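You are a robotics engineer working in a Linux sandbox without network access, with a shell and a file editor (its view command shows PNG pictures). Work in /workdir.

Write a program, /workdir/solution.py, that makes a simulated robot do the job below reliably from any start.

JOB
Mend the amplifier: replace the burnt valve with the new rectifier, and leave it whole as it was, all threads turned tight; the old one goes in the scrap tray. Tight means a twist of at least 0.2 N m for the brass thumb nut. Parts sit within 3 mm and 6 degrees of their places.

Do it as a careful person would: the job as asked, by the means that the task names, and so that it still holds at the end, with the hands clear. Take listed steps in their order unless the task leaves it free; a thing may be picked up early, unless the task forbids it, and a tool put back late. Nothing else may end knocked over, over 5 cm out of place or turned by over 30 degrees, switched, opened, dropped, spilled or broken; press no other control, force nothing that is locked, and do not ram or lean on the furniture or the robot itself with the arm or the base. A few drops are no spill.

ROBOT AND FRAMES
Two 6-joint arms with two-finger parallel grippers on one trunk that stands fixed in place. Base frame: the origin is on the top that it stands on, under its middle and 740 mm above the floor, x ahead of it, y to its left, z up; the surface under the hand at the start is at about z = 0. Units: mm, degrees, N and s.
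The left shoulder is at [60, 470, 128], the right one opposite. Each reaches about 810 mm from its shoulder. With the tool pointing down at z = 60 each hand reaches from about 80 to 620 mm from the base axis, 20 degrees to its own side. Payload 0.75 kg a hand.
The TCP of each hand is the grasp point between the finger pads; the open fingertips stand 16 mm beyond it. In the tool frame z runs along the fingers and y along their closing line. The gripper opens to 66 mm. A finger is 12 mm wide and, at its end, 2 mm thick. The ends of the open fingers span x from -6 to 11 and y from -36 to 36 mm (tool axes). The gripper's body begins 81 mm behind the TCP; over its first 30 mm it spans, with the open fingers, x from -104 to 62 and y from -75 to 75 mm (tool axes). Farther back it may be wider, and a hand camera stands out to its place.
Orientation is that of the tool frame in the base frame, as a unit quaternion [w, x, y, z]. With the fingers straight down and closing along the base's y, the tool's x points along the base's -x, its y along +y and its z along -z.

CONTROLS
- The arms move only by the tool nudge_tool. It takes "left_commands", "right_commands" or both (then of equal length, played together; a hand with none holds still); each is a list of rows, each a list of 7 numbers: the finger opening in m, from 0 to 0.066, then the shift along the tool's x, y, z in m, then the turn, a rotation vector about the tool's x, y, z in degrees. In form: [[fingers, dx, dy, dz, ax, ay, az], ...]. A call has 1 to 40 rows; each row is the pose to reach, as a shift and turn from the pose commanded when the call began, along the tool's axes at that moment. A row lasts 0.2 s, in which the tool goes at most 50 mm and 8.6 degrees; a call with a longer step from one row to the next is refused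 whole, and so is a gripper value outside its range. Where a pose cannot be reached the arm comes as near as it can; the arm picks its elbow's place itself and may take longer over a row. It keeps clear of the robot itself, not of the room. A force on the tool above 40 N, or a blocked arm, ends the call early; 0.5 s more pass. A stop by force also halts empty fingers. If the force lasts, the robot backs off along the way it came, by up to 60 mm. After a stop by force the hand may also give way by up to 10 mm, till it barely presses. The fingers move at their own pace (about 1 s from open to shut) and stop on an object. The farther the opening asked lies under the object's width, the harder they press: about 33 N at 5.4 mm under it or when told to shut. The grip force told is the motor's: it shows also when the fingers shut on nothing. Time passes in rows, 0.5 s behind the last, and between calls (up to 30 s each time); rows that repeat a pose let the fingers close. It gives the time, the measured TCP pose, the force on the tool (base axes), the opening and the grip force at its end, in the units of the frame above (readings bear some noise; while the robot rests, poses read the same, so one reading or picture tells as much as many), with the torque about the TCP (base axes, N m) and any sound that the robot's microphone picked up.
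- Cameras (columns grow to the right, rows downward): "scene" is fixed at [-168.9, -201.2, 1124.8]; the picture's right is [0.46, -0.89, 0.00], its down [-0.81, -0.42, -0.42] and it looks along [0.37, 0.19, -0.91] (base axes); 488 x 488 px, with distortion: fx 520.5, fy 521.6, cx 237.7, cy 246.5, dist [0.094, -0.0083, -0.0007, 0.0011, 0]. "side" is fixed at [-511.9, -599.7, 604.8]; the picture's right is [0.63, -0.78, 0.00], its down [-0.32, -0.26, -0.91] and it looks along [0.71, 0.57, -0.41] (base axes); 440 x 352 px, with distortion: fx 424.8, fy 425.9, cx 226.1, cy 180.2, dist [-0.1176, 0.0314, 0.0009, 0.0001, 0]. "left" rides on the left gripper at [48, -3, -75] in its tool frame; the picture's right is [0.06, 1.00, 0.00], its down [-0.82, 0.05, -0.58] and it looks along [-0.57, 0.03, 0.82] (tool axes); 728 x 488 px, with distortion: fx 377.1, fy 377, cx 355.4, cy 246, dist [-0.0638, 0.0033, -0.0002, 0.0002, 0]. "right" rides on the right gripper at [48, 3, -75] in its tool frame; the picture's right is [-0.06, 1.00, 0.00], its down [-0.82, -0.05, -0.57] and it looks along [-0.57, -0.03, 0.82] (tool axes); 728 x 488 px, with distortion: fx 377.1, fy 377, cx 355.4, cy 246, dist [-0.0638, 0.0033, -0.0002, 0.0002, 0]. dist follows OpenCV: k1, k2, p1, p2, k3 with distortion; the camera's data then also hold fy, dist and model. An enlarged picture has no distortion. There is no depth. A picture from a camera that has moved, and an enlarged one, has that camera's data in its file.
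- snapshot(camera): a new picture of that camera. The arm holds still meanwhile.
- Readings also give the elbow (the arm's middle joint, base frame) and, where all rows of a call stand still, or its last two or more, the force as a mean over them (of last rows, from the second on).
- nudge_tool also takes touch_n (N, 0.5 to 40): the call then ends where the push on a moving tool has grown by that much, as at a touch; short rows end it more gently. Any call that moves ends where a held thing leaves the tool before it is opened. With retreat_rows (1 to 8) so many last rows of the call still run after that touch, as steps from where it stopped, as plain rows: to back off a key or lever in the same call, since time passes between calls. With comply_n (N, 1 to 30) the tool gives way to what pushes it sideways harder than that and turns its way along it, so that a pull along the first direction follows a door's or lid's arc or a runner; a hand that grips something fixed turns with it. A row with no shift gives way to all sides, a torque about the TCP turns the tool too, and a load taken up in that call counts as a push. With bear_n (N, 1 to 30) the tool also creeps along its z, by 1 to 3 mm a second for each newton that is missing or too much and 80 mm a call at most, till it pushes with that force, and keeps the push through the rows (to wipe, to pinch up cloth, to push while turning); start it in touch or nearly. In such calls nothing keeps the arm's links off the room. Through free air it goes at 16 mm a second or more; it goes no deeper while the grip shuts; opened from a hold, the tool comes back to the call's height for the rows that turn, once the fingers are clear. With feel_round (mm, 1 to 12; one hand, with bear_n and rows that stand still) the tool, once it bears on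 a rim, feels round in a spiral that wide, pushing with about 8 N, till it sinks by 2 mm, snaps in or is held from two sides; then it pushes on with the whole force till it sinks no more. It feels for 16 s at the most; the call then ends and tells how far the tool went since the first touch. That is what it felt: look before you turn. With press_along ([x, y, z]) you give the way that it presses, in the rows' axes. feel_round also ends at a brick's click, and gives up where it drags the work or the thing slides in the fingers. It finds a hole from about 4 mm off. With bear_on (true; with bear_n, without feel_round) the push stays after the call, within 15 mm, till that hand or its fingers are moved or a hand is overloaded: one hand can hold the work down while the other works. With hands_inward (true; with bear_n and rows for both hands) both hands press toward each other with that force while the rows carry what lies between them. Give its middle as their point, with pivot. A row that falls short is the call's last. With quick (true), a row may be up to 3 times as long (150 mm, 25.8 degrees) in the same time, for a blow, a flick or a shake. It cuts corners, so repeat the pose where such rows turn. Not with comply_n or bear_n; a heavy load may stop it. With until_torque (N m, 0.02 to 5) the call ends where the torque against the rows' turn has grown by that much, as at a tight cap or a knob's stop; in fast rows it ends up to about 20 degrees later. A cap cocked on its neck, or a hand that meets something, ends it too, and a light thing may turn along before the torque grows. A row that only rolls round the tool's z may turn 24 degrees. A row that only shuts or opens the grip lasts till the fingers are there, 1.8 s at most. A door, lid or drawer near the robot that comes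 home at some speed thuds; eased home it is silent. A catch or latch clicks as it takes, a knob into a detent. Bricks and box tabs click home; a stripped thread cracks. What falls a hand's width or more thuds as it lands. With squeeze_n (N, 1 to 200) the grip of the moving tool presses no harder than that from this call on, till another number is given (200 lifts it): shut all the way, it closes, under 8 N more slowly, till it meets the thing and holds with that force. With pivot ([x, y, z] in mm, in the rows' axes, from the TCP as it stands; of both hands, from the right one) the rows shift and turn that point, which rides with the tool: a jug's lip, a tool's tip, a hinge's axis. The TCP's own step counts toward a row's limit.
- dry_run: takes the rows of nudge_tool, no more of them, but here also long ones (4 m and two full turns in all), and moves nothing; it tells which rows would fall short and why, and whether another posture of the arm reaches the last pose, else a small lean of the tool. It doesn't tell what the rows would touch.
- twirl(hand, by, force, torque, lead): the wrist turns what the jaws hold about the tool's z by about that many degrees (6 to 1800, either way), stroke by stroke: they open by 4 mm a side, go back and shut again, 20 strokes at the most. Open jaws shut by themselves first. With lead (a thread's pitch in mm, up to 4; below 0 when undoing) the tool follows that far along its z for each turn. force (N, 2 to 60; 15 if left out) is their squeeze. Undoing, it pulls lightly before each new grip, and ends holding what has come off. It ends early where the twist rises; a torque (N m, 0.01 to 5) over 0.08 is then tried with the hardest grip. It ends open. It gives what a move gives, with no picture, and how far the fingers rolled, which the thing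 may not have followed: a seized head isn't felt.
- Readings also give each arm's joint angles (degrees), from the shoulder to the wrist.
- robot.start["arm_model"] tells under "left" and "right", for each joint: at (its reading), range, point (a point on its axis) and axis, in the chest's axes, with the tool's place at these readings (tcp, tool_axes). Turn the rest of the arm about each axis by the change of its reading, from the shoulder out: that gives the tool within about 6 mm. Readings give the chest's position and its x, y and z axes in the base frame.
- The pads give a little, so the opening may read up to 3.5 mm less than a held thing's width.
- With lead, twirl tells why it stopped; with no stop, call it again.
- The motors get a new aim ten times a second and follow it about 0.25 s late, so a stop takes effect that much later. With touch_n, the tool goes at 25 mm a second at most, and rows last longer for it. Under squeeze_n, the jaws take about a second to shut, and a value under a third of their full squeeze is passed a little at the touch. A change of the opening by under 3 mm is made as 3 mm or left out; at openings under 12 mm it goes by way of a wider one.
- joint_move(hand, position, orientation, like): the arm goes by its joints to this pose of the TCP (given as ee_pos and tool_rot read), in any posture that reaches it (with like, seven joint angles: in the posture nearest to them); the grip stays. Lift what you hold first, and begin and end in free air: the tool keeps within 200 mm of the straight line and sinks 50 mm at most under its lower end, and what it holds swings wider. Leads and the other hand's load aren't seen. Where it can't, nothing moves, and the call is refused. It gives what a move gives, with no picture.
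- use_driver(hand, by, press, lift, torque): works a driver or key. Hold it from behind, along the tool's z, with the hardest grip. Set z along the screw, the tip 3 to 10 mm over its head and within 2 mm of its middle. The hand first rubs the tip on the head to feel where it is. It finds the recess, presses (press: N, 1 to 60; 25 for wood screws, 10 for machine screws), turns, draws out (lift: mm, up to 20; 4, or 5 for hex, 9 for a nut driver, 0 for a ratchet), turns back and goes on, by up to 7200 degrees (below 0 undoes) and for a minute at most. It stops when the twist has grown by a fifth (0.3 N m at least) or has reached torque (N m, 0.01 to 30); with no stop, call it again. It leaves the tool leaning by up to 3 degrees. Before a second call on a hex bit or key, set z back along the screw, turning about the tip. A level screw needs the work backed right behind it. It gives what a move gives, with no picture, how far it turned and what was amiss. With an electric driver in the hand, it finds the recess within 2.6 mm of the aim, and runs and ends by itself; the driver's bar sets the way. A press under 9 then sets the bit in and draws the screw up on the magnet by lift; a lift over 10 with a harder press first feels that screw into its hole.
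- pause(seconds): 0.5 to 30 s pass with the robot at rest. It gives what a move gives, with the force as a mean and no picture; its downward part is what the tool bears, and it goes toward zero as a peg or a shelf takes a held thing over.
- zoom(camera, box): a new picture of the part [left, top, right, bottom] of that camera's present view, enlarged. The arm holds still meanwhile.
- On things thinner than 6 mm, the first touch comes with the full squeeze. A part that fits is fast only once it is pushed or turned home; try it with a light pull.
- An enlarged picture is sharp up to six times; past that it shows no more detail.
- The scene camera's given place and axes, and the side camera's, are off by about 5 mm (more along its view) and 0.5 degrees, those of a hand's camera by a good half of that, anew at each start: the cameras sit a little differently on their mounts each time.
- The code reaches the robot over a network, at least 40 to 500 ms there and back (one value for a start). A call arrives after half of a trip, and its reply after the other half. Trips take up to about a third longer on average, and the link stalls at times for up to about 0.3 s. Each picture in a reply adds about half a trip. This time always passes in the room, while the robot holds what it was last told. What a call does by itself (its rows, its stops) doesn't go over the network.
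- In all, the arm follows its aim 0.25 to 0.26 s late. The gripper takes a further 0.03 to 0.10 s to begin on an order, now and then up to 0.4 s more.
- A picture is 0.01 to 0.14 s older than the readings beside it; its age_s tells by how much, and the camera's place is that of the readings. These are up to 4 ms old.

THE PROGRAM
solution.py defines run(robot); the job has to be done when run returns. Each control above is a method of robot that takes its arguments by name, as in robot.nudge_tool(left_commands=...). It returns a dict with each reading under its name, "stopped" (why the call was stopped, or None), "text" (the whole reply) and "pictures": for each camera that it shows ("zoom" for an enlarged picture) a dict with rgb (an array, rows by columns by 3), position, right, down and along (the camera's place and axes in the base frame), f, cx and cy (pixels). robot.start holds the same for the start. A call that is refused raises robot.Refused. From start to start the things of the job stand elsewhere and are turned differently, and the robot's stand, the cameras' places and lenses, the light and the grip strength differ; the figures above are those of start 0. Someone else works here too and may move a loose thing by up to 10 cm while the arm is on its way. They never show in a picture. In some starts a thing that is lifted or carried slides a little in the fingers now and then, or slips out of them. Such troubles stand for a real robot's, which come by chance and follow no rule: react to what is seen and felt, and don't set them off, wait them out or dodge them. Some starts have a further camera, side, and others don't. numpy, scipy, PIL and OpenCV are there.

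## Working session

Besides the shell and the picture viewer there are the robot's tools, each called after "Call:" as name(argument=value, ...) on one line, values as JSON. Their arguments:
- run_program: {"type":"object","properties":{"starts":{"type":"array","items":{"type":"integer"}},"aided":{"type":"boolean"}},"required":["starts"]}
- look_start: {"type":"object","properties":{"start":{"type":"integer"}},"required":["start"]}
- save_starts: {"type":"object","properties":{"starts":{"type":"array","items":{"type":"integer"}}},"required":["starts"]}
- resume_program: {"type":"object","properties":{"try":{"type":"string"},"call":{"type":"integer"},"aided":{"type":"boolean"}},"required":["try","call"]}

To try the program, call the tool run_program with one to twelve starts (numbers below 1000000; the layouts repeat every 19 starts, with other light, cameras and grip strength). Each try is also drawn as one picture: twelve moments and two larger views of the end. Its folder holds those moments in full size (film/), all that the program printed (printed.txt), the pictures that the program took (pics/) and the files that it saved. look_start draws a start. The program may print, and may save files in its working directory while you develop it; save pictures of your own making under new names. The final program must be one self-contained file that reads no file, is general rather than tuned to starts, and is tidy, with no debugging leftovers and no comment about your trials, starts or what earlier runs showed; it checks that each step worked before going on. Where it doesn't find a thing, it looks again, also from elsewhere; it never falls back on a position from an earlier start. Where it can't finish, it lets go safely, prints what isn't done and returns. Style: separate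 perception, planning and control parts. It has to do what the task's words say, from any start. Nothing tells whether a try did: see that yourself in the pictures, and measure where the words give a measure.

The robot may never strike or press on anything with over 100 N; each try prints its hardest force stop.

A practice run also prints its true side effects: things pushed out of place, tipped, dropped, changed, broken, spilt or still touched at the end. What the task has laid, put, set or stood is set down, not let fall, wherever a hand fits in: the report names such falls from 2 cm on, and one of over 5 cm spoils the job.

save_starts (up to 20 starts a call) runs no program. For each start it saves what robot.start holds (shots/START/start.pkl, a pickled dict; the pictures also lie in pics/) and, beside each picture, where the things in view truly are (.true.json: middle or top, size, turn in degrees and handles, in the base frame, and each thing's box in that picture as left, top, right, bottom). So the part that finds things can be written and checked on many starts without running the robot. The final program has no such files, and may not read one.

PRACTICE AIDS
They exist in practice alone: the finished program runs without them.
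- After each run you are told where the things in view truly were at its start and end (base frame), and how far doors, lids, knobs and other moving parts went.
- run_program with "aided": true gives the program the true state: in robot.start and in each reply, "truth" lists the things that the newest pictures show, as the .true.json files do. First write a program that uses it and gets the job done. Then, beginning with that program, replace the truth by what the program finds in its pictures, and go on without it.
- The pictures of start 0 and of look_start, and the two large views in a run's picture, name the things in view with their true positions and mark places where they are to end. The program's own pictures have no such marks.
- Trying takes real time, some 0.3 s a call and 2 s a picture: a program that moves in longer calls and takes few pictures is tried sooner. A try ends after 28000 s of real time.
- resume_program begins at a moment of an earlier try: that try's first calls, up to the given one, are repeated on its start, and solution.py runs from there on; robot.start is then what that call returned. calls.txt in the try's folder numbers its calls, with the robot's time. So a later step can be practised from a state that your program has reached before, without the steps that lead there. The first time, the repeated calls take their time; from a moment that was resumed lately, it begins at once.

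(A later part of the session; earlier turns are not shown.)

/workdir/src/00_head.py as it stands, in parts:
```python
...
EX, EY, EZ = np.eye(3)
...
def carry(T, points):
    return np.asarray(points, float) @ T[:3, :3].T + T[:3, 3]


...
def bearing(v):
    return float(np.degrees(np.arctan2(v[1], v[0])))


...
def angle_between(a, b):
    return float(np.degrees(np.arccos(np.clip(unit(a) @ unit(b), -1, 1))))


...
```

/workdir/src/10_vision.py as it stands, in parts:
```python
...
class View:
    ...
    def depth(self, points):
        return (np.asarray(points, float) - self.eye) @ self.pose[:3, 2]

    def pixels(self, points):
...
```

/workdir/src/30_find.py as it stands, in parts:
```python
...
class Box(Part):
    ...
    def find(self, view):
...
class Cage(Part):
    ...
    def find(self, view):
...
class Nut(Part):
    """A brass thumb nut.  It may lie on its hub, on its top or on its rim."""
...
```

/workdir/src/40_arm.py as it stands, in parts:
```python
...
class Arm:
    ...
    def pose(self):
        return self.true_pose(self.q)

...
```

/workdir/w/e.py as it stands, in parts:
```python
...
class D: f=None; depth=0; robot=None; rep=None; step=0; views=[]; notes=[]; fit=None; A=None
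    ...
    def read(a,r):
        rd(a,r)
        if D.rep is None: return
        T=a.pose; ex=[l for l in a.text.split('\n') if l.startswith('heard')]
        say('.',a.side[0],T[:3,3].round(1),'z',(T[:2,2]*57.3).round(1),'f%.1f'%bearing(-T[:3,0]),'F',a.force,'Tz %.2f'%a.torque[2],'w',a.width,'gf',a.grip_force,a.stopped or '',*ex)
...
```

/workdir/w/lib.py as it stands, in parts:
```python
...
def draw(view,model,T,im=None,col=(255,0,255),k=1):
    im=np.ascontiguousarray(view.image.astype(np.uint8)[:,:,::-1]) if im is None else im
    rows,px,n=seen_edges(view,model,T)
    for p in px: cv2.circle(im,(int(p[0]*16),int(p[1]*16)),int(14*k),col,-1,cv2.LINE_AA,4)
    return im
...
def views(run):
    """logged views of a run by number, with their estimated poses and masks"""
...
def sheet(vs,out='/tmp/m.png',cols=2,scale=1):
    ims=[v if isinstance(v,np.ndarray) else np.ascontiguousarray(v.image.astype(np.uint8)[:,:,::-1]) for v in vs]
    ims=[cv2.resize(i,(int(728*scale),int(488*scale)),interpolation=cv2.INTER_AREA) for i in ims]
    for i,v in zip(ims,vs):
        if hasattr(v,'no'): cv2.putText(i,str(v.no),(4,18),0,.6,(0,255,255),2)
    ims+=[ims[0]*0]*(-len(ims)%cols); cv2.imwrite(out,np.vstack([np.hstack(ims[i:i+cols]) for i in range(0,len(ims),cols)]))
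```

```bash
cd /workdir && sed -n 301,600p src/60_job*
```

```text
            if np.linalg.norm(cage.middle[:2]) > 120 and not ground(cage.middle):
                return
            self.take_cage()
        self.lift_cage()
        self.set_down(arm, needed(cage_place(arm, self.room, self.mat), "place for the cage"), OPEN, 50)

    def watch_cage(self, posts):
        """Let the left camera tell, from two posts, where the held cage truly is; gives by how much that is news."""
        left, right = self.left, self.right
        guess, wholes, closes = right.pose @ right.held, [], []
        for post in sorted(posts, key=lambda post: np.linalg.norm(post[:3, 3] - left.place)):
            if np.linalg.norm(post[:3, 3] - left.place) > 10:
                self.travel(left, post, OPEN)
            wholes.append(self.sight(left, True))
            closes.append(left.look_closely(carry(guess, (0, STUD_Y - 10, DECK_Z)), 45))
        T = needed(find_held_cage(wholes, closes, guess), "cage in the left camera's views")
        right.held = inverse(right.pose) @ T
        return np.linalg.norm(difference(T, guess)[:2])

    def lower_cage(self, posts):
        """Lower the held cage over the valves, until its flanges lie on the deck."""
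        arm = self.right

        def settle(z, dx=0.0, dy=0.0, within=0.4):
            arm.settle(shifted(inverse(arm.held), (dx, dy, z)), carry(arm.held, DECK_Z * EZ), within, 0.3)

        self.check_hold(arm, self.sight(arm))
        self.watch_cage(posts)
        settle(CAGE_LIFT, within=1.5)
        arm.move(shifted(inverse(arm.held), 20 * EZ), pace=8.0)
        for dx, dy in ((0, 0), (0, 0), (0, 2), (0, -2), (2, 0), (-2, 0)):
            for _ in range(3):
                settle(18, dx, dy)
                if self.watch_cage(posts) < 0.8:
                    break
            settle(17, dx, dy)
            if arm.touch_down(shifted(inverse(arm.held), (dx, dy, 0)), 12, 7) < 3:
                return
            arm.relax()
            arm.move(shifted(inverse(arm.held), 20 * EZ), pace=5.0)
        raise Trouble("the cage does not go over its studs")

    def put_cage_on(self):
        arm = self.right
        if arm.load is None:
            self.alone(arm)
            self.take_cage()
        self.lift_cage()
        self.check_hold(arm, self.sight(arm))
        posts = needed(watching_posts(self.left, self.room), "places to watch the cage from")
        self.travel(self.left, posts[0], OPEN)
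        self.sight(self.left, True)
        self.travel(arm, shifted(inverse(arm.held), (CAGE_LIFT + 3) * EZ))
        self.lower_cage(posts)
        self.let_go(arm, OPEN, np.eye(4))
        arm.move(backed(arm.pose, 50), pace=12.0)
        self.rest(self.left)
        self.check_cage(arm)

    def check_cage(self, arm):
        """See that the cage lies flat in its place, and note how it sits on its studs."""
        self.travel(arm, needed(look_pose(arm, self.room, (0, -60, 70), 280, 70), "place to look from"))
        view = arm.look()
        seen = arm.sight(self.amplifier, view.without(self.cage.points, 8))
        if not seen or not self.spot(self.cage, view.at(arm.pose @ arm.mount)):
            raise Trouble("the cage is not seen in its place")
        ends = [(0, end * STUD_Y, DECK_Z) for end in (-1, 1)]
        if abs(carry(self.cage.pose, ends) - ends).max() > 3.5:
            raise Trouble("the cage does not lie flat in its place")
        self.amplifier.cage = shifted(level(self.cage.pose), -self.cage.pose[2, 3] * EZ)

    # ---- the valves

    @property
    def seat(self):
        return seated_valve(self.socket)

    def in_socket(self, valve):
        return valve.upright and np.linalg.norm(valve.pose[:3, 3] - self.seat[:3, 3]) < 9

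    def take_standing(self, arm, valve):
        """Take an upright valve from above, with the grip that will suit it in the socket."""
        def plan():
            grip = socket_grip(arm, self.room, self.seat, valve)
            return valve.pose @ needed(grip, f"grip for the {valve.name}"), 42

        grip = self.approach(arm, valve, plan, 50)
        if not valve.upright or not (valve.keyed or valve is self.burnt):
            raise Trouble(f"the {valve.name} has been moved")
        self.close_in(arm, grip, 42)
        arm.settle(grip, within=0.5)
        self.grasp(arm, valve, gently=True)

    def take_lying(self, arm, valve, for_standing):
        def plan():
            grip = lying_grip(arm, self.room, valve, for_standing) if for_standing else None
            return needed(grip or lying_grip(arm, self.room, valve, False), f"grip for the {valve.name}")

        grip = self.approach(arm, valve, plan, 50)
        self.close_in(arm, grip, 28)
        self.grasp(arm, valve)
        valve.keyed = False
        arm.move(shifted(arm.pose, 40 * EZ), pace=10.0)
        self.check_hold(arm, arm.look())

    def pull_out(self, arm):
        start = arm.pose
        for force in range(8, 40, 2):
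            rise = arm.place[2] - start[2, 3]
            if rise > PIN_LENGTH + 2:
                arm.relax()
                arm.move(shifted(start, 32 * EZ), pace=10.0)
                return
            arm.strain(shifted(start, rise * EZ), force, 0.6)
        self.let_go(arm, 36, self.seat)
        raise Trouble("the burnt valve does not come out")

    def find_burnt_valve(self, arm):
        views = (self.look_at(arm, (0, 0, 90), 240, facing, True) for facing in (0, 60, 120))
        self.socket = needed(next((k for k in map(find_burnt_socket, views) if k is not None), None), "burnt valve")
        self.note(self.burnt, self.seat)
        self.amplifier.valves.remove(self.socket)
        self.note_valves()

    def scrap_burnt_valve(self):
        arm, valve, tray = self.alone(self.right), self.burnt, self.tray
        if self.socket is None:
            self.find_burnt_valve(arm)
        if arm.load is None:
            if valve.lost:
                self.search(arm, valve)
            if self.in_tray(valve):
                return
            plugged = self.in_socket(valve)
            self.take_standing(arm, valve) if valve.upright else self.take_lying(arm, valve, False)
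            if plugged:
                self.pull_out(arm)
                arm.move(needed(socket_porch(arm, self.room, self.seat @ inverse(arm.held)), "way out"))
        if tray.lost or not self.spot(tray, self.look_at(arm, tray.middle, 340)):
            self.search(arm, tray)
        self.lay_down(arm, [(tray.middle, bearing(tray.pose[:3, 1]) + half) for half in (0, 180)], tray)
        view = self.look_at(arm, tray.middle, 260)
        if not self.spot(valve, view) or not self.spot(tray, view) or not self.in_tray(valve):
            raise Trouble("the burnt valve is not seen in the scrap tray")

    def in_tray(self, valve):
        x, y, z = carry(inverse(self.tray.pose), valve.middle)
        return abs(x) < 42 and abs(y) < 62 and z < 28

    def find_stripe(self, arm, valve):
        """Look at a standing valve from several sides, until its stripe shows."""
        place, points = valve.pose[:3, 3], hand_points(OPEN)
        for swing in (0, 120, -120, 60, -60, 180):
            facing = bearing(place - arm.shoulder) + swing
            goal = hand_pose(place + 125 * EZ - 50 * heading(facing), facing)
            if ease(arm, [goal], self.room, points) < 0.3:
                continue
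            self.travel(arm, goal, OPEN)
            if not self.spot(valve, self.sight(arm)) or not valve.upright:
                raise Trouble("the rectifier does not stand where it was set down")
            view = arm.look_closely(carry(valve.pose, 40 * EZ), 50)
            T, _ = refit([view], valve_model, level(valve.pose), [2, 2, 2, 0, 0, 0], 12, 3)
            stripe = stripe_bearing(view, T)
            if stripe is not None:
                self.note(valve, T @ spin(stripe + 180))
                valve.keyed = True
                return
        raise Trouble("the rectifier's stripe is not seen")

    def plug_in(self, arm):
        """Carry the held rectifier over its socket, find the holes with its pins and push it home."""
        def seated(dx=0.0, dy=0.0, twist=0.0):
            return shifted(self.seat, (dx, dy, 0)) @ spin(twist) @ inverse(arm.held)

        def height():
            return (arm.pose @ arm.held)[2, 3] - self.seat[2, 3]

        if np.linalg.norm((arm.pose @ arm.held - self.seat)[:2, 3]) > 10:
            self.travel(arm, needed(socket_porch(arm, self.room, seated()), "way to the socket"))
            self.check_hold(arm, self.sight(arm))
        arm.move(shifted(seated(), 28 * EZ), pace=12.0)
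        for offset in ((0, 0, 0), (0, 0, 0), (0, 0, 7), (0, 0, -7), (1.2, 0, 0), (-1.2, 0, 0), (0, 1.2, 0), (0, -1.2, 0)):
            arm.settle(shifted(seated(*offset), 20 * EZ), arm.held[:3, 3], 0.8)
            self.check_hold(arm, self.sight(arm, True), (45 * EZ, 45))
            arm.settle(shifted(seated(*offset), 17 * EZ), arm.held[:3, 3])
            arm.touch_down(seated(*offset), 13, -6, 12)
            for force in range(9, 37, 3):
                arm.strain(shifted(seated(*offset), (height() - 1) * EZ), -force)
                if height() < 2.5 or arm.heard("snap"):
                    arm.strain(seated(*offset), -force - 3)
                    return
                if force >= 15 and height() > 9.8:
                    break
            arm.relax()
            arm.move(shifted(arm.pose, (22 - height()) * EZ), pace=5.0)
        self.rectifier.keyed = False
        raise Trouble("the rectifier does not go into its socket")

    def put_rectifier_in(self):
        valve = self.rectifier
        for _ in range(14):
            arm = next((arm for arm in self.arms if arm.load is valve), None)
            if arm is None:
                arm = self.alone(min(self.arms, key=lambda arm: np.linalg.norm(valve.middle - arm.shoulder + 60 * EY)))
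                if valve.lost:
                    self.search(arm, valve)
                elif self.in_socket(valve) and valve.pose[2, 3] < self.seat[2, 3] + 4:
                    self.amplifier.valves.add(self.socket)
                    self.room.take(valve.name)
                    return self.note_valves()
                elif not valve.upright:
                    self.take_lying(arm, valve, True)
                elif not valve.keyed:
                    self.find_stripe(arm, valve)
                else:
                    self.take_standing(arm, valve)
                    arm.move(shifted(arm.pose, 25 * EZ), pace=10.0)
            elif valve.keyed:
                self.plug_in(arm)
                self.let_go(arm, 36)
                arm.move(shifted(arm.pose, 50 * EZ), pace=10.0)
                self.spot(valve, self.look_at(arm, self.seat[:3, 3] + 30 * EZ, 200, -20, True))
            else:
                self.stand_up(arm)
        raise Trouble("the rectifier is not in its socket")

    def stand_up(self, arm):
        """Stand the held rectifier on its pins; if this grip does not allow it, lay it where another will."""
        place = standing_place(arm, self.room, self.mat)
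        if place is not None:
            return self.set_down(arm, place, 60, 70)
        spots = mat_spots(self.room, self.mat, arm.shoulder, 450, 70)
        spots = sorted(spots, key=lambda spot: abs(np.linalg.norm((spot - arm.shoulder)[:2]) - 350))[:12]
        self.lay_down(arm, [(spot, bearing(arm.shoulder - spot) + swing) for swing in (0, 45, -45) for spot in spots])
        self.spot(self.rectifier, self.sight(arm))

    # ---- the end

    def leave(self):
        """Put down whatever a hand still holds, and take the hands clear."""
        for arm in self.arms:
            with contextlib.suppress(Trouble):
                if arm.load is self.cage:
                    self.take_cage_off()
                elif isinstance(arm.load, Nut):
                    self.take_nut_off(arm)
                elif arm.load is not None:
                    arm.load.keyed = False
                    self.stand_up(arm)
            with contextlib.suppress(Trouble):
                self.rest(arm)


def run(robot):
    repair = Repair(robot)
    steps = repair.steps()
    for number, (_, action) in enumerate(steps):
        try:
            repair.persist(action)
        except Trouble as trouble:
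            print(f"Stopped: {trouble}. Not done: {'; '.join(name for name, _ in steps[number:])}.")
            break
    repair.leave()
```

```bash
cd /workdir && cat w/e.py w/tn.py w/lib.py w/build.py && python3 w/build.py && python3 w/lint.py
```

```text
import sys, traceback, functools
class D: f=None; depth=0; robot=None; rep=None; step=0; views=[]; notes=[]; fit=None; A=None
def say(*a):
    D.f.write('%4d %5.0f '%(D.robot.n,D.robot.clock)+' '*D.depth+' '.join(str(x) for x in a)+'\n'); D.f.flush()
def fmt(x):
    if isinstance(x,Arm): return x.side[0].upper()
    if isinstance(x,Part): return x.name
    if isinstance(x,View): return 'pic%d'%getattr(x,'no',-1)
    if isinstance(x,Fit): return 'fit(%.2f/%d x=%s)'%(x.support,x.count,x.x.round(1))
    if isinstance(x,np.ndarray) and x.shape==(4,4): return 'T(%s b%.1f z%s)'%(x[:3,3].round(1),bearing(x[:3,0]),(x[:3,2]*[57.3,57.3,1]).round(1))
    if isinstance(x,np.ndarray): return str(x.round(1)) if x.size<8 else 'arr'
    if isinstance(x,(float,np.floating)): return '%.2f'%x
    if isinstance(x,(tuple,list)): return '('+','.join(fmt(v) for v in x)+')' if len(x)<5 else 'list%d'%len(x)
    if callable(x) or isinstance(x,(Room,Mat,Workbench)): return ''
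    return str(x)
def keep(tag):
    pickle.dump((D.robot.n,D.robot.truth,D.step,_enc(D.rep,{})),open('st_%04d_%s.pkl'%(D.robot.n,tag),'wb')); pickle.dump(D.views,open('views.pkl','wb'))
def trace(owner,name,enter=True,state=False,after=None):
    f=getattr(owner,name) if owner else globals()[name]
    @functools.wraps(f)
    def g(*a,**k):
        if state: keep(name)
        if enter: say('>'+name,*[fmt(x) for x in a],*['%s=%s'%(n,fmt(x)) for n,x in k.items()])
        D.depth+=1; t=time.process_time()
        try: r=f(*a,**k)
        except Trouble as e:
            if not hasattr(e,'said'): e.said=1; say('!! TROUBLE',e)
            raise
        finally: D.depth-=1
        t=time.process_time()-t
        if after or r is not None or not enter: say('='+name,*([] if enter else [fmt(x) for x in a]),'->',fmt(r),after(*a) if after else '','cpu%.0f'%t if t>3 else '')
        return r
    setattr(owner,name,g) if owner else globals().__setitem__(name,g)
def truth_of(part):
    n={'left thumb nut':'nut+1','right thumb nut':'nut-1','stand':'valve stand'}.get(part.name,part.name); t=D.robot.truth.get(n)
    if t is None or D.A is None or part.pose is None: return ''
    return 'mid %s true %s yaw %s tilt %s'%(part.middle.round(1),(np.array(t['centre'])-D.A),t['yaw'],t['tilt'])
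def instrument():
    for n in 'take_cage set_down lay_down plug_in start_nut screw_down tighten lower_cage find_stripe take_standing take_lying stand_up pull_out take_nut lift_nut search'.split(): trace(Repair,n,state=True)
    for n in 'travel rest look_at approach close_in grasp let_go calibrate nut_height reach_nut unscrew wrench lift_cage watch_cage check_cage leave'.split(): trace(Repair,n)
    trace(Repair,'spot',False,after=lambda s,p,v:truth_of(p))
    trace(Repair,'check_hold',True,after=lambda s,a,*r:'held '+fmt(a.held)+' at '+fmt(a.pose@a.held))
    for n in 'settle touch_down held_down strain'.split(): trace(Arm,n)
    for n in 'find_amplifier find_leaflet find_burnt_socket stripe_bearing nut_place cage_grip cage_place socket_grip socket_porch lying_grip standing_place nut_grip'.split(): trace(None,n,False)
    fe=fit_edges
    def fit_edges2(*a,**k): D.fit=r=fe(*a,**k); D.notes.append('%.2f/%d'%(r.support,r.count)); return r
    globals()['fit_edges']=fit_edges2
    def fits(): r=' '.join(D.notes[-12:]); D.notes=[]; return r
    for cls,n in ((Arm,'sight'),(Arm,'calibrate_mount')):
        def wrap_(f,n):
            def g(a,*r):
                D.notes=[]; T=a.pose@a.mount; ok=f(a,*r); say(n,fmt(a),ok,fits(),'moved',difference(a.pose@a.mount,T).round(1))
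                if n=='sight' and D.views[-1]['no']==r[1].no: D.views[-1].update(pose=a.pose@a.mount,hand=a.pose,sighted=ok)
                return ok
            return g
        setattr(cls,n,wrap_(getattr(cls,n),n))
    for n in('spot','check_hold','nut_height','watch_cage'):
        def wrap2(f):
            def g(*a,**k):
                D.notes=[]
                try: return f(*a,**k)
                finally: say('  fits',fits())
            return g
        setattr(Repair,n,wrap2(getattr(Repair,n)))
    av=Arm.view
    def view(a,p):
        v=av(a,p); v.no=D.robot.pics; D.views.append(dict(no=v.no,call=D.robot.n,side=a.side,pose=v.pose,hand=a.pose,width=a.width,load=a.load and a.load.name,held=a.held,pos=np.array(p['position']),f=p['f'],amp=copy.deepcopy(D.rep.amplifier.__dict__),truth=dict(D.robot.truth),parts={q.name:q.pose for q in [D.rep.cage,D.rep.burnt,D.rep.rectifier,D.rep.tray,*D.rep.nuts.values()]})); say('pic',v.no,a.side,'zoom' if p['f']>450 else ''); return v
    Arm.view=view
    rd=Arm.read; last={}
    def read(a,r):
        rd(a,r)
        if D.rep is None: return
        T=a.pose; ex=[l for l in a.text.split('\n') if l.startswith('heard')]
        say('.',a.side[0],T[:3,3].round(1),'z',(T[:2,2]*57.3).round(1),'f%.1f'%bearing(-T[:3,0]),'F',a.force,'Tz %.2f'%a.torque[2],'w',a.width,'gf',a.grip_force,a.stopped or '',*ex)
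    Arm.read=read
    rc=Repair.recover
    def recover(s):
        e=sys.exc_info(); msg='%d: %s @%s'%(D.robot.n,e[1],'>'.join(f.name for f in traceback.extract_tb(e[2]) if f.name not in('g','persist','<lambda>'))); say('RECOVER',msg); print(msg); rc(s); keep('recovered')
    Repair.recover=recover
STOP=globals().get('STOP',99)
def run(robot):
    D.robot=robot=Spy(robot); D.f=open('log.txt','w'); instrument()
    first,rep=restore(robot) if 'STATE' in globals() else (0,Repair(robot))
    D.rep=rep
    if 'valve stand' in robot.truth and 'amplifier chassis' in robot.truth: D.A=np.r_[np.array(robot.truth['amplifier chassis']['centre'][:2])-[40,0],0]
    try:
        for D.step,(name,act) in enumerate(rep.steps()):
            if D.step<first: continue
            if D.step>STOP: return
            say('#### STEP',D.step,name); keep('step%d'%D.step)
            try: rep.persist(act)
            except Trouble as t: print('STOPPED in',name,':',t); break
        else: print('ALL STEPS DONE')
        rep.leave()
    except Exception:
        say(traceback.format_exc()); print(traceback.format_exc()[-700:])
    finally:
        print('calls',robot.n,'pics',robot.pics,'clock',robot.clock); keep('end')
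exec(open('/workdir/w/lib.py').read())
import re,collections
res=collections.Counter(); bad=[]
for run in sorted(sum((glob.glob('/workdir/runs/'+g) for g in sys.argv[1:]),[])):
    name=run.split('/')[-1]; V=views(name); txt=open(run+'/log.txt').read()
    items=[(int(n),s) for s,n in re.findall(r'=spot  (left|right) thumb nut pic(\d+)',txt)] or [(l['no'],'left') for l in V.L if l['f']<450 and not l['load']]
    for no,s in items[:40]:
        v=V[no]; t=v.l['truth']; A=np.r_[np.array(t['amplifier chassis']['centre'][:2])-[40,0],0]; tr=t['nut+1' if s=='left' else 'nut-1']; c=np.array(tr['centre'])-A
        vis=v.shows(c+disc_points(14)).all() and not behind(c[None],v.eye,[CHASSIS,CAGE])[0]
        for lost in (False,True):
            if not lost and (tr['tilt']>10 and tr['tilt']<170): continue
            n=Nut('n'); n.twin=Nut('t'); n.twin.pose=v.l['parts'][('right' if s=='left' else 'left')+' thumb nut']; n.lost=lost
            n.pose=pose(c+([40,-50,60] if lost else [1.5,-1,-6.5])); T=n.find(v)
            if T is None: k='none' if vis else 'ok-none'; e=''
            else:
                e=(carry(T,n.centre)-c).round(1); ti=angle_between(T[:3,2],EZ)
                k='ok' if np.linalg.norm(e)<4 and abs(ti-tr['tilt'])<20 else 'state' if np.linalg.norm(e)<8 else 'WRONG'; e=(e,round(ti),round(bearing(T[:3,2])))
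            d=v.depth(c); res[(tr['tilt']//45,'near' if d<200 else 'far',lost,k)]+=1
            if k in('none','state','WRONG') or (tr['tilt']//45 in(1,2) and k=='ok' and no%4==0): print(name,no,'d%d'%d,lost,k,e,tr['tilt'],tr['yaw'])
for k,v in sorted(res.items()): print(k,v)
import glob,sys,pickle,json,os,time
src=''.join(open(f).read() for f in sorted(glob.glob('/workdir/src/*.py')))+open('/workdir/w/dev.py').read()
exec(compile(src,'src','exec'),globals())
def load_state(f):
    n,t,k,o=pickle.load(open(f,'rb')); return _dec(o,None,{})
def load_pic(f):
    f=f[:-4] if f.endswith('.png') else f
    d=json.load(open(f+'.json')); d['rgb']=cv2.imread(f+'.png')[:,:,::-1]; return d
def draw(view,model,T,im=None,col=(255,0,255),k=1):
    im=np.ascontiguousarray(view.image.astype(np.uint8)[:,:,::-1]) if im is None else im
    rows,px,n=seen_edges(view,model,T)
    for p in px: cv2.circle(im,(int(p[0]*16),int(p[1]*16)),int(14*k),col,-1,cv2.LINE_AA,4)
    return im
sys.path.insert(0,'/workdir/w'); from mont import mont
exec(open('/workdir/w/steps.py').read())
class Fake: pass
def layout(s):
    T={}
    for f in glob.glob(f'/workdir/shots/{s}/pics/*.true.json'):
        for t in json.load(open(f))['things']: T[t['name']]=t
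    st=pickle.load(open(f'/workdir/shots/{s}/start.pkl','rb')); A=np.r_[T['valve cage']['centre'][:2],0]
    arms=[Arm(None,k,st) for k in('left','right')]
    for a in arms: a.bench=pose(A)
    r=Fake(); r.truth=T; return st,T,A,arms,mkroom(r,A)
def logged(run):
    L=pickle.load(open(f'/workdir/runs/{run}/log.pkl','rb')); fs=sorted([f for f in glob.glob(f'/workdir/runs/{run}/pics/*.png') if not f.split('/')[-1].startswith('000_')],key=lambda f:int(f.split('/')[-1].split('_')[0]))
    pos=[np.array(json.load(open(f[:-4]+'.json'))['f']) for f in fs]
    off=max(range(-1,4),key=lambda o:sum(0<=l[1]+o<len(fs) and (('zoom' in fs[l[1]+o])==('zoom' in l[0])) for l in L)+.1*o)
    out=[]
    for l in L:
        f=fs[l[1]+off]
        v=View(load_pic(f)).at(inverse(l[3])@l[2]); raw=v.at(l[2])
        for h in finger_hulls(max(l[4],0)): v=v.without(h,5*v.focal[0]/377)
        v=v.at(l[2]); v.raw=raw; v.hand=l[3]; v.tag=l[0]; v.more=l[5:]; v.file=f; out.append(v)
    return out
def views(run):
    """logged views of a run by number, with their estimated poses and masks"""
    L=pickle.load(open(f'/workdir/runs/{run}/views.pkl','rb')); fs={}
    for f in glob.glob(f'/workdir/runs/{run}/pics/*.png'):
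        if not f.split('/')[-1].startswith('000_'): fs[f]=json.load(open(f[:-4]+'.json'))
    class V(dict):
        def __missing__(s,no):
            l=next(l for l in L if l['no']==no); ks=sorted(fs,key=lambda f:int(f.split('/')[-1].split('_')[0]))
            c=[f for f in ks if np.allclose(fs[f]['position'],l['pos'],atol=.06) and abs(fs[f]['f']-l['f'])<1]
            f=min(c,key=lambda f:abs(int(f.split('/')[-1].split('_')[0])-no))
            v=View(load_pic(f)).at(inverse(l['hand'])@l['pose']); shape={'valve cage':Cage(),'rectifier':Valve(''),'burnt valve':Valve('')}.get(l['load'],Nut(''))
            for h in finger_hulls(max(l['width'],0))+([carry(l['held'],shape.points)] if l['load'] else []): v=v.without(h,5*v.focal[0]/377)
            v=v.at(l['pose']); v.l=l; v.file=f; v.no=no; s[no]=v; return v
    out=V(); out.L=L; return out
def sheet(vs,out='/tmp/m.png',cols=2,scale=1):
    ims=[v if isinstance(v,np.ndarray) else np.ascontiguousarray(v.image.astype(np.uint8)[:,:,::-1]) for v in vs]
    ims=[cv2.resize(i,(int(728*scale),int(488*scale)),interpolation=cv2.INTER_AREA) for i in ims]
    for i,v in zip(ims,vs):
        if hasattr(v,'no'): cv2.putText(i,str(v.no),(4,18),0,.6,(0,255,255),2)
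    ims+=[ims[0]*0]*(-len(ims)%cols); cv2.imwrite(out,np.vstack([np.hstack(ims[i:i+cols]) for i in range(0,len(ims),cols)]))
import sys,glob,base64,zlib,pickle
src=''.join(open(f).read() for f in sorted(glob.glob('/workdir/src/*.py')))
if len(sys.argv)>1:
    src+=open('/workdir/w/dev.py').read()
    if len(sys.argv)>2: src+='\nSTATE=%r\n'%base64.b64encode(zlib.compress(open(sys.argv[2],'rb').read()))
    src+=open(sys.argv[1]).read()
open('/workdir/solution.py','w').write(src.rstrip()+'\n')
import ast; ast.parse(src)
undefined y in top 0
undefined box in top 0
unused local T in misses 392
unused local twist in search_camera_turn 430
unused local side in valve_model 625
unused local toward in valve_skin 730
unused local plausible in find_anew 926
unused local tips in hand_points 1041
unused local place in clear 1098
unused local crowding in nut_place 1229
unused local facing in rate 1339
unused local back in camera_slopes 1510
unused local last in send 1559
attrs never defined set()
long 1193 121 for sight, swing, lean in itertools.product(sights
long 1322 123 options.append((0.06 * rank + 0.01 * abs(along - 6
long 2372 122 for offset in ((0, 0, 0), (0, 0, 0), (0, 0, 7), (0
```

```bash
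cd /workdir && cat w/fake.py; cat w/x2.py
```

```text
# kinematic stand-in for the simulator: checks flow and plans, not perception
exec(open('/workdir/w/lib.py').read())
import traceback
class FRobot:
    class Refused(Exception): pass
    def __init__(s,L,seed=None):
        s.start,T,s.A,arms,s.room=layout(L); s.B=pose(s.A); s.rng=np.random.default_rng(seed or 0); s.seed=seed
        s.room.take('cage'); s.room.take('tray'); s.room.put('tray',pose((100,-280,0)),TRAY_WALLS)
        s.room.put('carton',pose((350,-460,0)),[((-60,-85,0),(60,85,80))]); s.room.put('carton2',pose((340,800,0)),[((-70,-105,0),(70,105,100))])
        s.room.put('valves',np.eye(4),[((0,y,52),(0,y,146)) for y in(-46,46)],14.9); s.room.put('sock',np.eye(4),SOCKETS)
        s.arms={a.side:a for a in arms}; s.w={'left':66.,'right':66.}; s.hold={'left':None,'right':None}
        for a in arms: a.q=a.chain.solve(a.read_pose)
        r=T['rectifier']; c=np.array(r['centre'])-s.A
        s.leaf=pose((np.array(T['leaflet']['centre'])-s.A)*[1,1,0])@spin(T['leaflet']['yaw']+90)@pose((-96,0,0),turn([0,28,0]))
        s.P={'rectifier':lying(c,r['yaw']-90+4)@spin(s.rng.uniform(0,360)),'burnt valve':seated_valve(0),'valve cage':np.eye(4),'left thumb nut':on_stud(1,53),'right thumb nut':on_stud(-1,53),'scrap tray':pose((100,-280,0)),'stand':pose((70,230,0))}
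        s.parts={p.name:p for p in(Cage(),Valve('rectifier'),Valve('burnt valve'),Nut('left thumb nut'),Nut('right thumb nut'))}
        s.cmd={}; s.n=s.pics=0; s.t=0; s.hits=[]; s.thread={'left thumb nut':True,'right thumb nut':True}; s.events=[]
    def reply(s,stopped=None):
        r={'stopped':stopped,'text':''}; s.n+=1
        for k,a in s.arms.items():
            T=a.chain.forward(a.q); x,y,z,w=Rotation.from_matrix(T[:3,:3]).as_quat(); q=np.zeros(7); q[JOINTS]=a.q
            r.update({k+'_ee_pos':T[:3,3],k+'_tool_rot':[w,x,y,z],k+'_joint angles':q,k+'_force':[0,0,0],k+'_ft_torque':[0,0,0],k+'_grip_width':s.w[k],k+'_gripper_force':0})
        return r
    def pause(s,seconds): s.t+=seconds; return s.reply()
    def snapshot(s,camera,name=None):
        s.pics+=1; s.n+=1; a=s.arms[camera]; C=a.chain.forward(a.q)@a.rated_mount; p=dict(s.start['pictures'][camera]); p.update(position=C[:3,3],right=C[:3,0],down=C[:3,1],along=C[:3,2]); return {'pictures':{name or camera:p}}
    def zoom(s,camera,box): return s.snapshot(camera,'zoom')
    def drop(s,k):
        n,held=s.hold[k]; s.hold[k]=None; T=s.P[n]
        if 'nut' in n:
            if s.thread[n]: return
            e=1 if T[1,3]>0 else -1
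            if np.linalg.norm(T[:2,3]-[0,e*112])<3 and T[2,3]<63: s.P[n]=on_stud(e,59); s.thread[n]=True
            else: s.P[n]=pose(np.r_[T[:2,3],ground(T[:3,3])])
        elif n=='valve cage': s.P[n]=shifted(level(T),(ground(T[:3,3])-50-T[2,3])*EZ)
        elif T[2,2]>.98 and np.linalg.norm(T[:2,3])<8: s.P[n]=pose((0,0,52),level(T)[:3,:3])
        elif T[2,2]>.98 and T[2,3]<5: s.P[n]=shifted(level(T),-T[2,3]*EZ)
        else: c=carry(T,47*EZ); s.P[n]=lying(c,bearing(T[:3,2]),14.5+ground(c)+4*(abs(c[0]-100)<50 and abs(c[1]+280)<70))
    def nudge_tool(s,left_commands=None,right_commands=None,until_torque=None,squeeze_n=None):
        k='left' if left_commands else 'right'; rows=np.array(left_commands or right_commands); a=s.arms[k]; T0=s.cmd.pop(k,a.chain.forward(a.q)); assert 1<=len(rows)<=40
        last=np.eye(4); s.t+=.2*len(rows)+.8
        for r in rows:
            X=step(np.r_[r[1:4]*1000,r[4:]]); d=step_of(inverse(last)@X); last=X
            if np.linalg.norm(d[:3])>50 or np.linalg.norm(d[3:])>(24 if np.linalg.norm(d[:5])<1e-6 else 8.6): raise s.Refused('step %s'%d)
        last=np.eye(4)
        for r in rows:
            X=step(np.r_[r[1:4]*1000,r[4:]]); d=step_of(inverse(last)@X); last=X
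            q=a.chain.solve(T0@X)
            if q is None or a.chain.room(q)<-4: s.hits.append((s.n,k,'limit',q)); continue
            H=a.true_pose(q); h=s.hold[k]; w=r[0]*1000
            if h:
                n=h[0]
                if 'nut' in n and s.thread[n]:
                    z=s.P[n][2,3]-d[5]/360*.95; s.P[n][2,3]=min(max(z,53),59.05)
                    if z<53 and until_torque: return s.reply('stopped: the torque grew')
                    if d[2]<-2:
                        if z>59: s.thread[n]=False
                        else: s.cmd[k]=T0@step(np.r_[rows[-1,1:4]*1000,rows[-1,4:]]); return s.reply()
                else:
                    T=H@h[1]; f=ground(T[:3,3]); low=f-50 if n=='valve cage' else (59 if 'nut' in n and abs(abs(T[1,3])-112)<4 and f else 52 if f and 'nut' not in n else f)
                    if T[2,2]>.98 and T[2,3]<low: q=a.joints_for(shifted(H,(low-T[2,3])*EZ)); H=a.true_pose(q)
                    s.P[n]=H@h[1]
            a.q=q
            if h and w>s.parts[h[0]].width: s.drop(k)
            elif not h:
                for n,p in s.parts.items():
                    g=carry(inverse(s.P[n]),H[:3,3]); top=p.points[:,2].max()
                    if w<p.width<=s.w[k] and np.linalg.norm(g[:2])<10 and (20<g[2]<top+10 if 'nut' not in n else 10<g[2]<26): s.hold[k]=(n,inverse(H)@s.P[n]); break
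            s.w[k]=s.parts[s.hold[k][0]].width if s.hold[k] else w
            pts=hand_points(s.w[k]); room=copy.copy(s.room); room.things=dict(room.things)
            for n,p in s.parts.items():
                if np.linalg.norm(carry(s.P[n],p.points.mean(0))-H[:3,3])>70 and n not in[x[0] for x in s.hold.values() if x]: room.put(n,s.P[n],p.boxes,p.radius)
            o=s.arms['left' if k=='right' else 'right']; room.put('other',o.pose,[((-104,-75,-200),(62,75,16))])
            if abs(H[0,3])<5 and abs(abs(H[1,3])-112)<4 and H[2,3]<125: room.take('valve cage')
            if clearance(a,q,room,pts)<=0:
                s.hits.append((s.n,k,[n for n in room.things if clearance(a,q,room,pts,[m for m in room.things if m!=n],False)<=0],H[:3,3].round()))
            if s.hold[k] and s.hold[k][0]!='valve cage':
                lp=carry(s.P[s.hold[k][0]],s.parts[s.hold[k][0]].points)
                bad=[n for n in room.things if n not in('sock','amp','tray') and room.distances(lp,[m for m in room.things if m!=n]).min()<=0]
                if bad: s.hits.append((s.n,k,'load',bad,H[:3,3].round()))
            elif s.hold[k]:
                lp=carry(shifted(s.P['valve cage'],EZ),s.parts['valve cage'].points)
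                bad=[n for n in room.things if n not in('sock','valves','rectifier','burnt valve') and room.distances(lp,[m for m in room.things if m!=n]).min()<=0]
                if bad: s.hits.append((s.n,k,'load',bad,H[:3,3].round()))
        s.cmd[k]=T0@X
        return s.reply()
def patch(R):
    G=globals()
    G['find_amplifier']=lambda views:R.B; G['find_leaflet']=lambda v:R.leaf; G['find_burnt_socket']=lambda v:0
    G['PLAY']=np.zeros(6)+1e-6
    Arm.calibrate_mount=lambda s,p:True
    Arm.sight=lambda s,m,v:len(seen_edges(v,m,np.eye(4))[0])>80
    def find(s,v):
        T=R.P[s.name]; pts=carry(T,s.points); amp=[((-44,-139,0),(124,139,49.5))]+CORES
        return (level(T) if 'nut' in s.name else T if s.name!='rectifier' or s.keyed else T@spin(77)).copy() if (v.shows(pts)&~behind(pts,v.eye,amp)).mean()>(.6 if s.name!='valve cage' else .3) and v.depth(pts).mean()<560 else None
    for c in(Box,Cage,Nut,Valve): c.find=find
    Box.stays=lambda s,v:np.linalg.norm(s.pose[:2,3]-R.P[s.name][:2,3])<15
    Mat.add=lambda s,v:s.views.append(v)
    def bare(s,points):
        P=np.reshape(points,(-1,3)); seen=np.zeros(len(P),bool)
        for v in s.views: seen|=v.shows(P)&~behind(P,v.eye,[CHASSIS,CAGE]+CORES)
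        return (seen&(R.room.distances(P)>3)&(P[:,0]+R.A[0]>-205)&(P[:,0]+R.A[0]<520)).reshape(np.shape(points)[:-1])
    Mat.bare=bare
    def check_hold(s,arm,view,closely=None): arm.held=inverse(arm.pose)@R.P[arm.load.name] if not(isinstance(arm.load,Valve) and not arm.load.keyed) else arm.held; return True
    Workbench.check_hold=check_hold
    def refit(views,model,guess,*a):
        if model is nut_model: return R.P['left thumb nut' if guess[1,3]>0 else 'right thumb nut'].copy(),Fit(0,0,1,200)
        if model is cage_model: return R.P['valve cage'].copy(),Fit(0,0,(views[0].shows(carry(R.P['valve cage'],(0,112,53))))*1.,200)
        return guess,Fit(0,0,1,200)
    G['refit']=refit
    def sb(v,T):
        b=bearing(carry(inverse(T)@R.P['rectifier'],(-15,0,20))); return b if abs(wrap(b-bearing(carry(inverse(T),v.eye))))<62 else None
    G['stripe_bearing']=sb
def go(L,seed=None,hook=None):
    R=FRobot(L,seed); patch(R); rep=Repair(R); out=[]
    rec=Workbench.recover
    def recover(s): e=sys.exc_info(); out.append('TROUBLE %s @%s'%(e[1],'>'.join(f.name for f in traceback.extract_tb(e[2])[2:]))); rec(s)
    rep.recover=lambda:recover(rep)
    for i,(name,act) in enumerate(rep.steps()):
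        t=time.process_time(); n,p,tt=R.n,R.pics,R.t
        if hook: hook(i,R,rep,out)
        try: rep.persist(act)
        except Trouble as e: out.append('FAILED '+name); break
        out.append('%d:%dc/%dp/%.0fs/%.0fcpu'%(i,R.n-n,R.pics-p,R.t-tt,time.process_time()-t))
        if i==4: out.append(str([R.P[n][:2,3].round().tolist() for n in('left thumb nut','right thumb nut','valve cage')]))
    rep.leave()
    ok=[abs(R.P['left thumb nut']-on_stud(1,53)).max()<.1,abs(R.P['right thumb nut']-on_stud(-1,53)).max()<.1,abs(R.P['valve cage']-np.eye(4)).max()<1,abs(R.P['rectifier']-seated_valve(0)).max()<1,np.linalg.norm(carry(R.P['burnt valve'],47*EZ)[:2]-R.P['scrap tray'][:2,3])<30]
    print(L,seed,'OK' if all(ok) else np.array(ok)*1,' '.join(dict.fromkeys(out))); hs={}
    for h in R.hits: hs.setdefault(str(h[:-1]),h[-1])
    for h in list(hs.items())[:2]: print('    HIT',*h)
    sys.stdout.flush(); return R,rep
if __name__=='__main__':
    for L in map(int,sys.argv[1:]): go(L)
def experiment(s):
    global EZ
    arm=s.left; nut=s.nuts[1]
    assert s.lift_nut(arm,nut); s.park_nut(arm)
    def tell(tag):
        t=D.robot.truth['nut+1']; say('TELL',tag,'est',fmt(nut.pose),'true',np.array(t['centre'])-D.A,t['yaw'],t['tilt'])
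    def pics():
        for d,f in ((330,0),(330,70),(200,-50)):
            s.look_at(arm,nut.middle,d,-90+f); arm.look_closely(nut.middle,25)
    s.spot=lambda part,view:True
    flip=turn([180,0,0])
    for k in range(4):
        tell('before')
        if k<2: nut.pose=nut.pose@pose((0,0,NUT_HEIGHT+NUT_HUB),flip)   # pretend the other way up
        g=nut_grip(arm,s.room,nut)
        s.travel(arm,backed(g,55),44); s.sight(arm); arm.look_closely(nut.middle,25); arm.move(backed(g,20),opening=40); s.close_in(arm,g,18); s.grasp(arm,nut); arm.move(shifted(arm.pose,30*EZ),pace=10.)
        s.check_hold=lambda *a:True
        s.park_nut(arm); ax=nut.pose[:3,2]*(-1 if k<2 else 1); tell('after')
        c=np.array(D.robot.truth['nut+1']['centre'])-D.A; tilt=D.robot.truth['nut+1']['tilt']
        if 45<tilt<135:
            ax=unit(ax*[1,1,0]); side=np.cross(ax,EZ); R=np.c_[side,np.cross(ax,side),ax]
        else: R=np.eye(3) if tilt<45 else flip
        s.note(nut,pose(c,R)@pose((0,0,-6.5))); pics()
def run(robot):
    D.robot=robot=Spy(robot); D.f=open('log.txt','w'); instrument()
    first,rep=restore(robot); D.rep=rep
    D.A=np.r_[np.array(robot.truth['amplifier chassis']['centre'][:2])-[40,0],0]
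    try: experiment(rep)
    except Exception: say(traceback.format_exc()); print(traceback.format_exc()[-700:])
    finally: keep('end')
```

```bash
cd /workdir && cat > w/tn2.py <<'EOF'
exec(open('/workdir/w/lib.py').read())
def go(name,nos,side,show=False):
    V=views(name); ims=[]
    for no in nos:
        v=V[no]; t=v.l['truth']; A=np.r_[np.array(t['amplifier chassis']['centre'][:2])-[40,0],0]; tr=t['nut+1' if side=='left' else 'nut-1']; c=np.array(tr['centre'])-A
        n=Nut('n'); n.twin=Nut('t'); n.lost=True; n.pose=pose(c+([40,-50,60] if v.focal[0]<450 else [1,1,-6])); t0=time.time(); T=n.find(v)
        print(name,no,'zoom' if v.focal[0]>450 else '    ','d%d'%v.depth(c),'true',tr['tilt'],tr['yaw'],None if T is None else ((carry(T,n.centre)-c).round(1),round(angle_between(T[:3,2],EZ)),round(bearing(T[:3,2]))),'%.1fs'%(time.time()-t0))
        im=np.ascontiguousarray(v.image.astype(np.uint8)[:,:,::-1])
        p=v.pixels(c); h=int(max(30*v.focal[0]/v.depth(c),30)); 
        if T is not None: im=draw(v,whole_nut_model,T,im,k=.5 if v.focal[0]<450 else 1.5)
        im=cv2.getRectSubPix(im,(3*h,2*h),tuple(map(float,p))); im=cv2.resize(im,(728,488),interpolation=cv2.INTER_CUBIC); cv2.putText(im,str(no),(10,60),0,2,(0,255,255),4); ims.append(im)
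    return ims
if __name__=='__main__':
    ims=go('031_start60',range(5,25),'left'); sheet(ims,cols=5,scale=.35)
EOF
OMP_NUM_THREADS=1 python3 w/tn2.py
```

```text
031_start60 5      d103 true 89 -35.0 None 0.5s
031_start60 6      d148 true 90 -44.0 None 0.8s
031_start60 7      d311 true 90 -44.0 (array([0.1, 0.2, 0. ]), 90, 45) 5.6s
031_start60 8 zoom d311 true 90 -44.0 (array([ 0.4, -0.1,  0.1]), 90, 46) 1.3s
031_start60 9      d311 true 90 -44.0 (array([ 0.5, -0. ,  0.2]), 90, 46) 3.1s
031_start60 10 zoom d311 true 90 -44.0 (array([3.1, 3.5, 1.8]), 90, -134) 1.0s
031_start60 11      d188 true 90 -44.0 (array([-0.2, -0.5, -0.6]), 90, 53) 2.9s
031_start60 12 zoom d188 true 90 -44.0 (array([0.5, 0.3, 1. ]), 90, 46) 1.1s
031_start60 13      d142 true 90 -44.0 (array([-0.3,  0.6, -0.8]), 90, 46) 1.7s
031_start60 14 zoom d142 true 90 -44.0 (array([ 2.3,  3.3, -0.4]), 90, -134) 1.1s
031_start60 15      d98 true 167 -22.0 None 0.5s
031_start60 16      d140 true 180 -23.0 (array([ 1.1, -1.7, -0.5]), 180, -75) 1.1s
031_start60 17      d312 true 180 -23.0 (array([-0. ,  0.8,  0.3]), 0, 87) 3.0s
031_start60 18 zoom d312 true 180 -23.0 (array([ 0.7, -2. , -1.5]), 180, -55) 0.9s
031_start60 19      d313 true 180 -23.0 (array([ 0. , -0.5, -0.6]), 180, -44) 2.8s
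031_start60 20 zoom d313 true 180 -23.0 (array([ 0.8, -0.4, -1.7]), 180, -16) 1.4s
031_start60 21      d188 true 180 -23.0 (array([ 0. , -0.4, -3.1]), 0, -145) 1.9s
031_start60 22 zoom d188 true 180 -23.0 (array([-0.1, -0.5, -4.6]), 0, -130) 1.2s
031_start60 23      d150 true 180 -23.0 (array([ 1. , -2.6, -0.4]), 180, -78) 1.8s
031_start60 24 zoom d150 true 180 -23.0 None 1.2s
```

View /tmp/m.png

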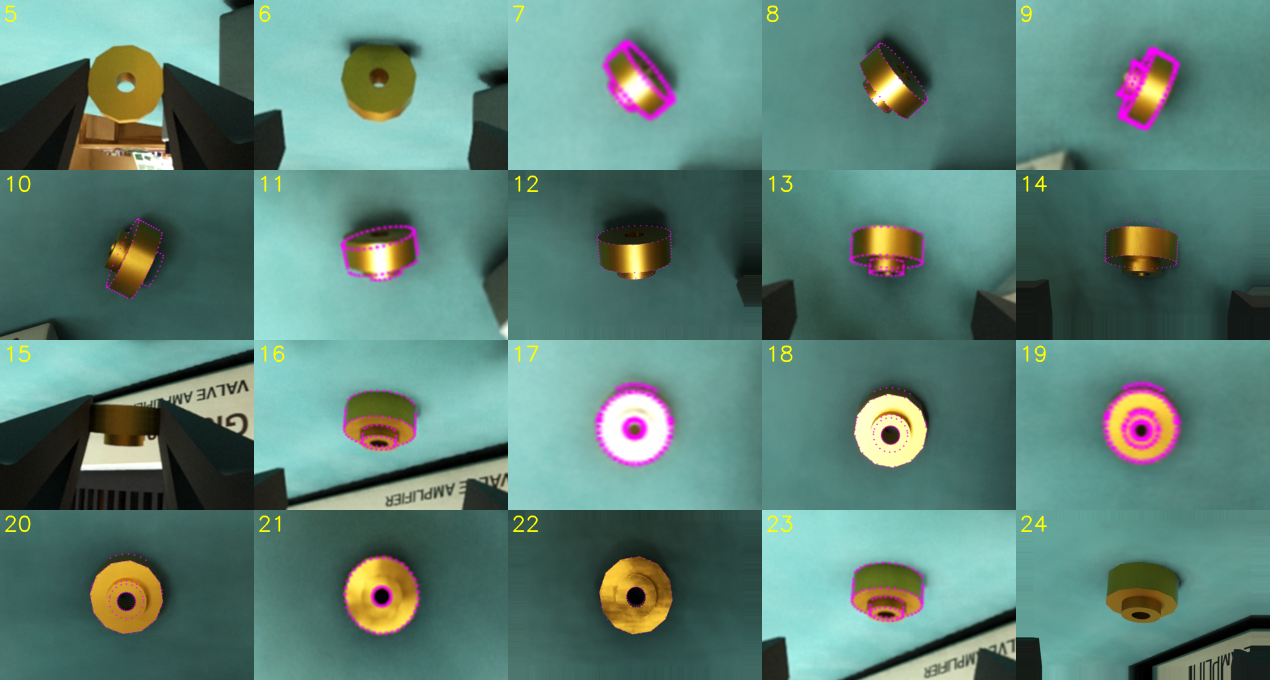

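```bash
cd /workdir && grep -n "=spot  .*thumb nut" runs/025_start63/log.txt | awk '{print $1,$4,$7,$9}' | tr '\n' ';' | cut -c1-900; cat > /tmp/t.py <<'EOF'
exec(open('/workdir/w/tn2.py').read().replace("__name__=='__main__'","0"))
import re
txt=open('/workdir/runs/025_start63/log.txt').read()
items=[(int(n),s) for s,n in re.findall(r'=spot  (left|right) thumb nut pic(\d+)',txt)]
V=views('025_start63')
nos=[n for n,s in items if 45<V[n].l['truth']['nut+1' if s=='left' else 'nut-1']['tilt']<135]
side=[s for n,s in items if n==nos[0]][0]; print(side,nos)
ims=go('025_start63',nos[:20],side); sheet(ims,cols=5,scale=.35)
EOF
OMP_NUM_THREADS=1 python3 /tmp/t.py
```

```text
169: =spot nut ->;267: =spot nut ->;829: =spot nut ->;1058: =spot nut ->;1093: =spot nut ->;1101: =spot nut ->;1109: =spot nut ->;1117: =spot nut ->;1125: =spot nut ->;1133: =spot nut ->;1141: =spot nut ->;1149: =spot nut ->;1157: =spot nut ->;1165: =spot nut ->;1173: =spot nut ->;1181: =spot nut ->;1189: =spot nut ->;1197: =spot nut ->;1214: =spot nut ->;1222: =spot nut ->;1230: =spot nut ->;1238: =spot nut ->;1246: =spot nut ->;1254: =spot nut ->;1262: =spot nut ->;1270: =spot nut ->;1278: =spot nut ->;1286: =spot nut ->;1295: =spot nut ->;1304: =spot nut ->;1312: =spot nut ->;1320: =spot nut ->;1328: =spot nut ->;1336: =spot nut ->;1344: =spot nut ->;1352: =spot nut ->;1360: =spot nut ->;1367: =spot nut ->;1393: =spot nut ->;1401: =spot nut ->;1409: =spot nut ->;1417: =spot nut ->;1425: =spot nut ->;1433: =spot nut ->;1441: =spot nut ->;1449: =spot nut ->;1458: =spot nut ->;1467: =spo
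left [78, 79, 80, 81, 82, 83, 84, 85, 86, 87, 88, 89, 90, 91, 92, 93, 94, 95, 96, 97, 98, 99, 100, 101, 102, 103, 104, 105, 106, 107, 108, 109, 110, 111, 112, 113, 114, 115, 116, 117, 118, 119, 120, 121, 122, 123, 124, 125, 126, 127, 128, 129, 130, 131, 132, 133, 134, 135, 136, 137, 138, 139]
025_start63 78      d247 true 90 106.0 None 1.5s
025_start63 79      d282 true 90 106.0 (array([ 0. , -0.1,  0.5]), 90, 15) 1.1s
025_start63 80      d219 true 90 106.0 None 0.2s
025_start63 81      d219 true 90 106.0 None 0.2s
025_start63 82      d310 true 90 106.0 None 0.9s
025_start63 83      d226 true 90 106.0 None 0.9s
025_start63 84      d305 true 90 106.0 (array([ 0.8, -0.2,  0.1]), 90, 17) 1.4s
025_start63 85      d199 true 90 106.0 None 0.9s
025_start63 86      d187 true 90 106.0 None 0.9s
025_start63 87      d328 true 90 106.0 (array([0.2, 0.2, 0.7]), 90, 15) 2.0s
025_start63 88      d357 true 90 106.0 None 1.3s
025_start63 89      d270 true 90 106.0 (array([ 4.4,  1.1, -0.1]), 90, -163) 1.9s
025_start63 90      d170 true 90 106.0 None 0.9s
025_start63 91      d247 true 90 106.0 None 0.8s
025_start63 92      d284 true 90 106.0 (array([ 0.5,  0.2, -0.4]), 90, 15) 2.1s
025_start63 93      d303 true 90 106.0 None 0.8s
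025_start63 94      d313 true 90 106.0 None 1.7s
025_start63 95      d294 true 90 106.0 None 1.9s
025_start63 96      d281 true 90 106.0 None 1.8s
025_start63 97      d271 true 90 106.0 None 0.9s
```

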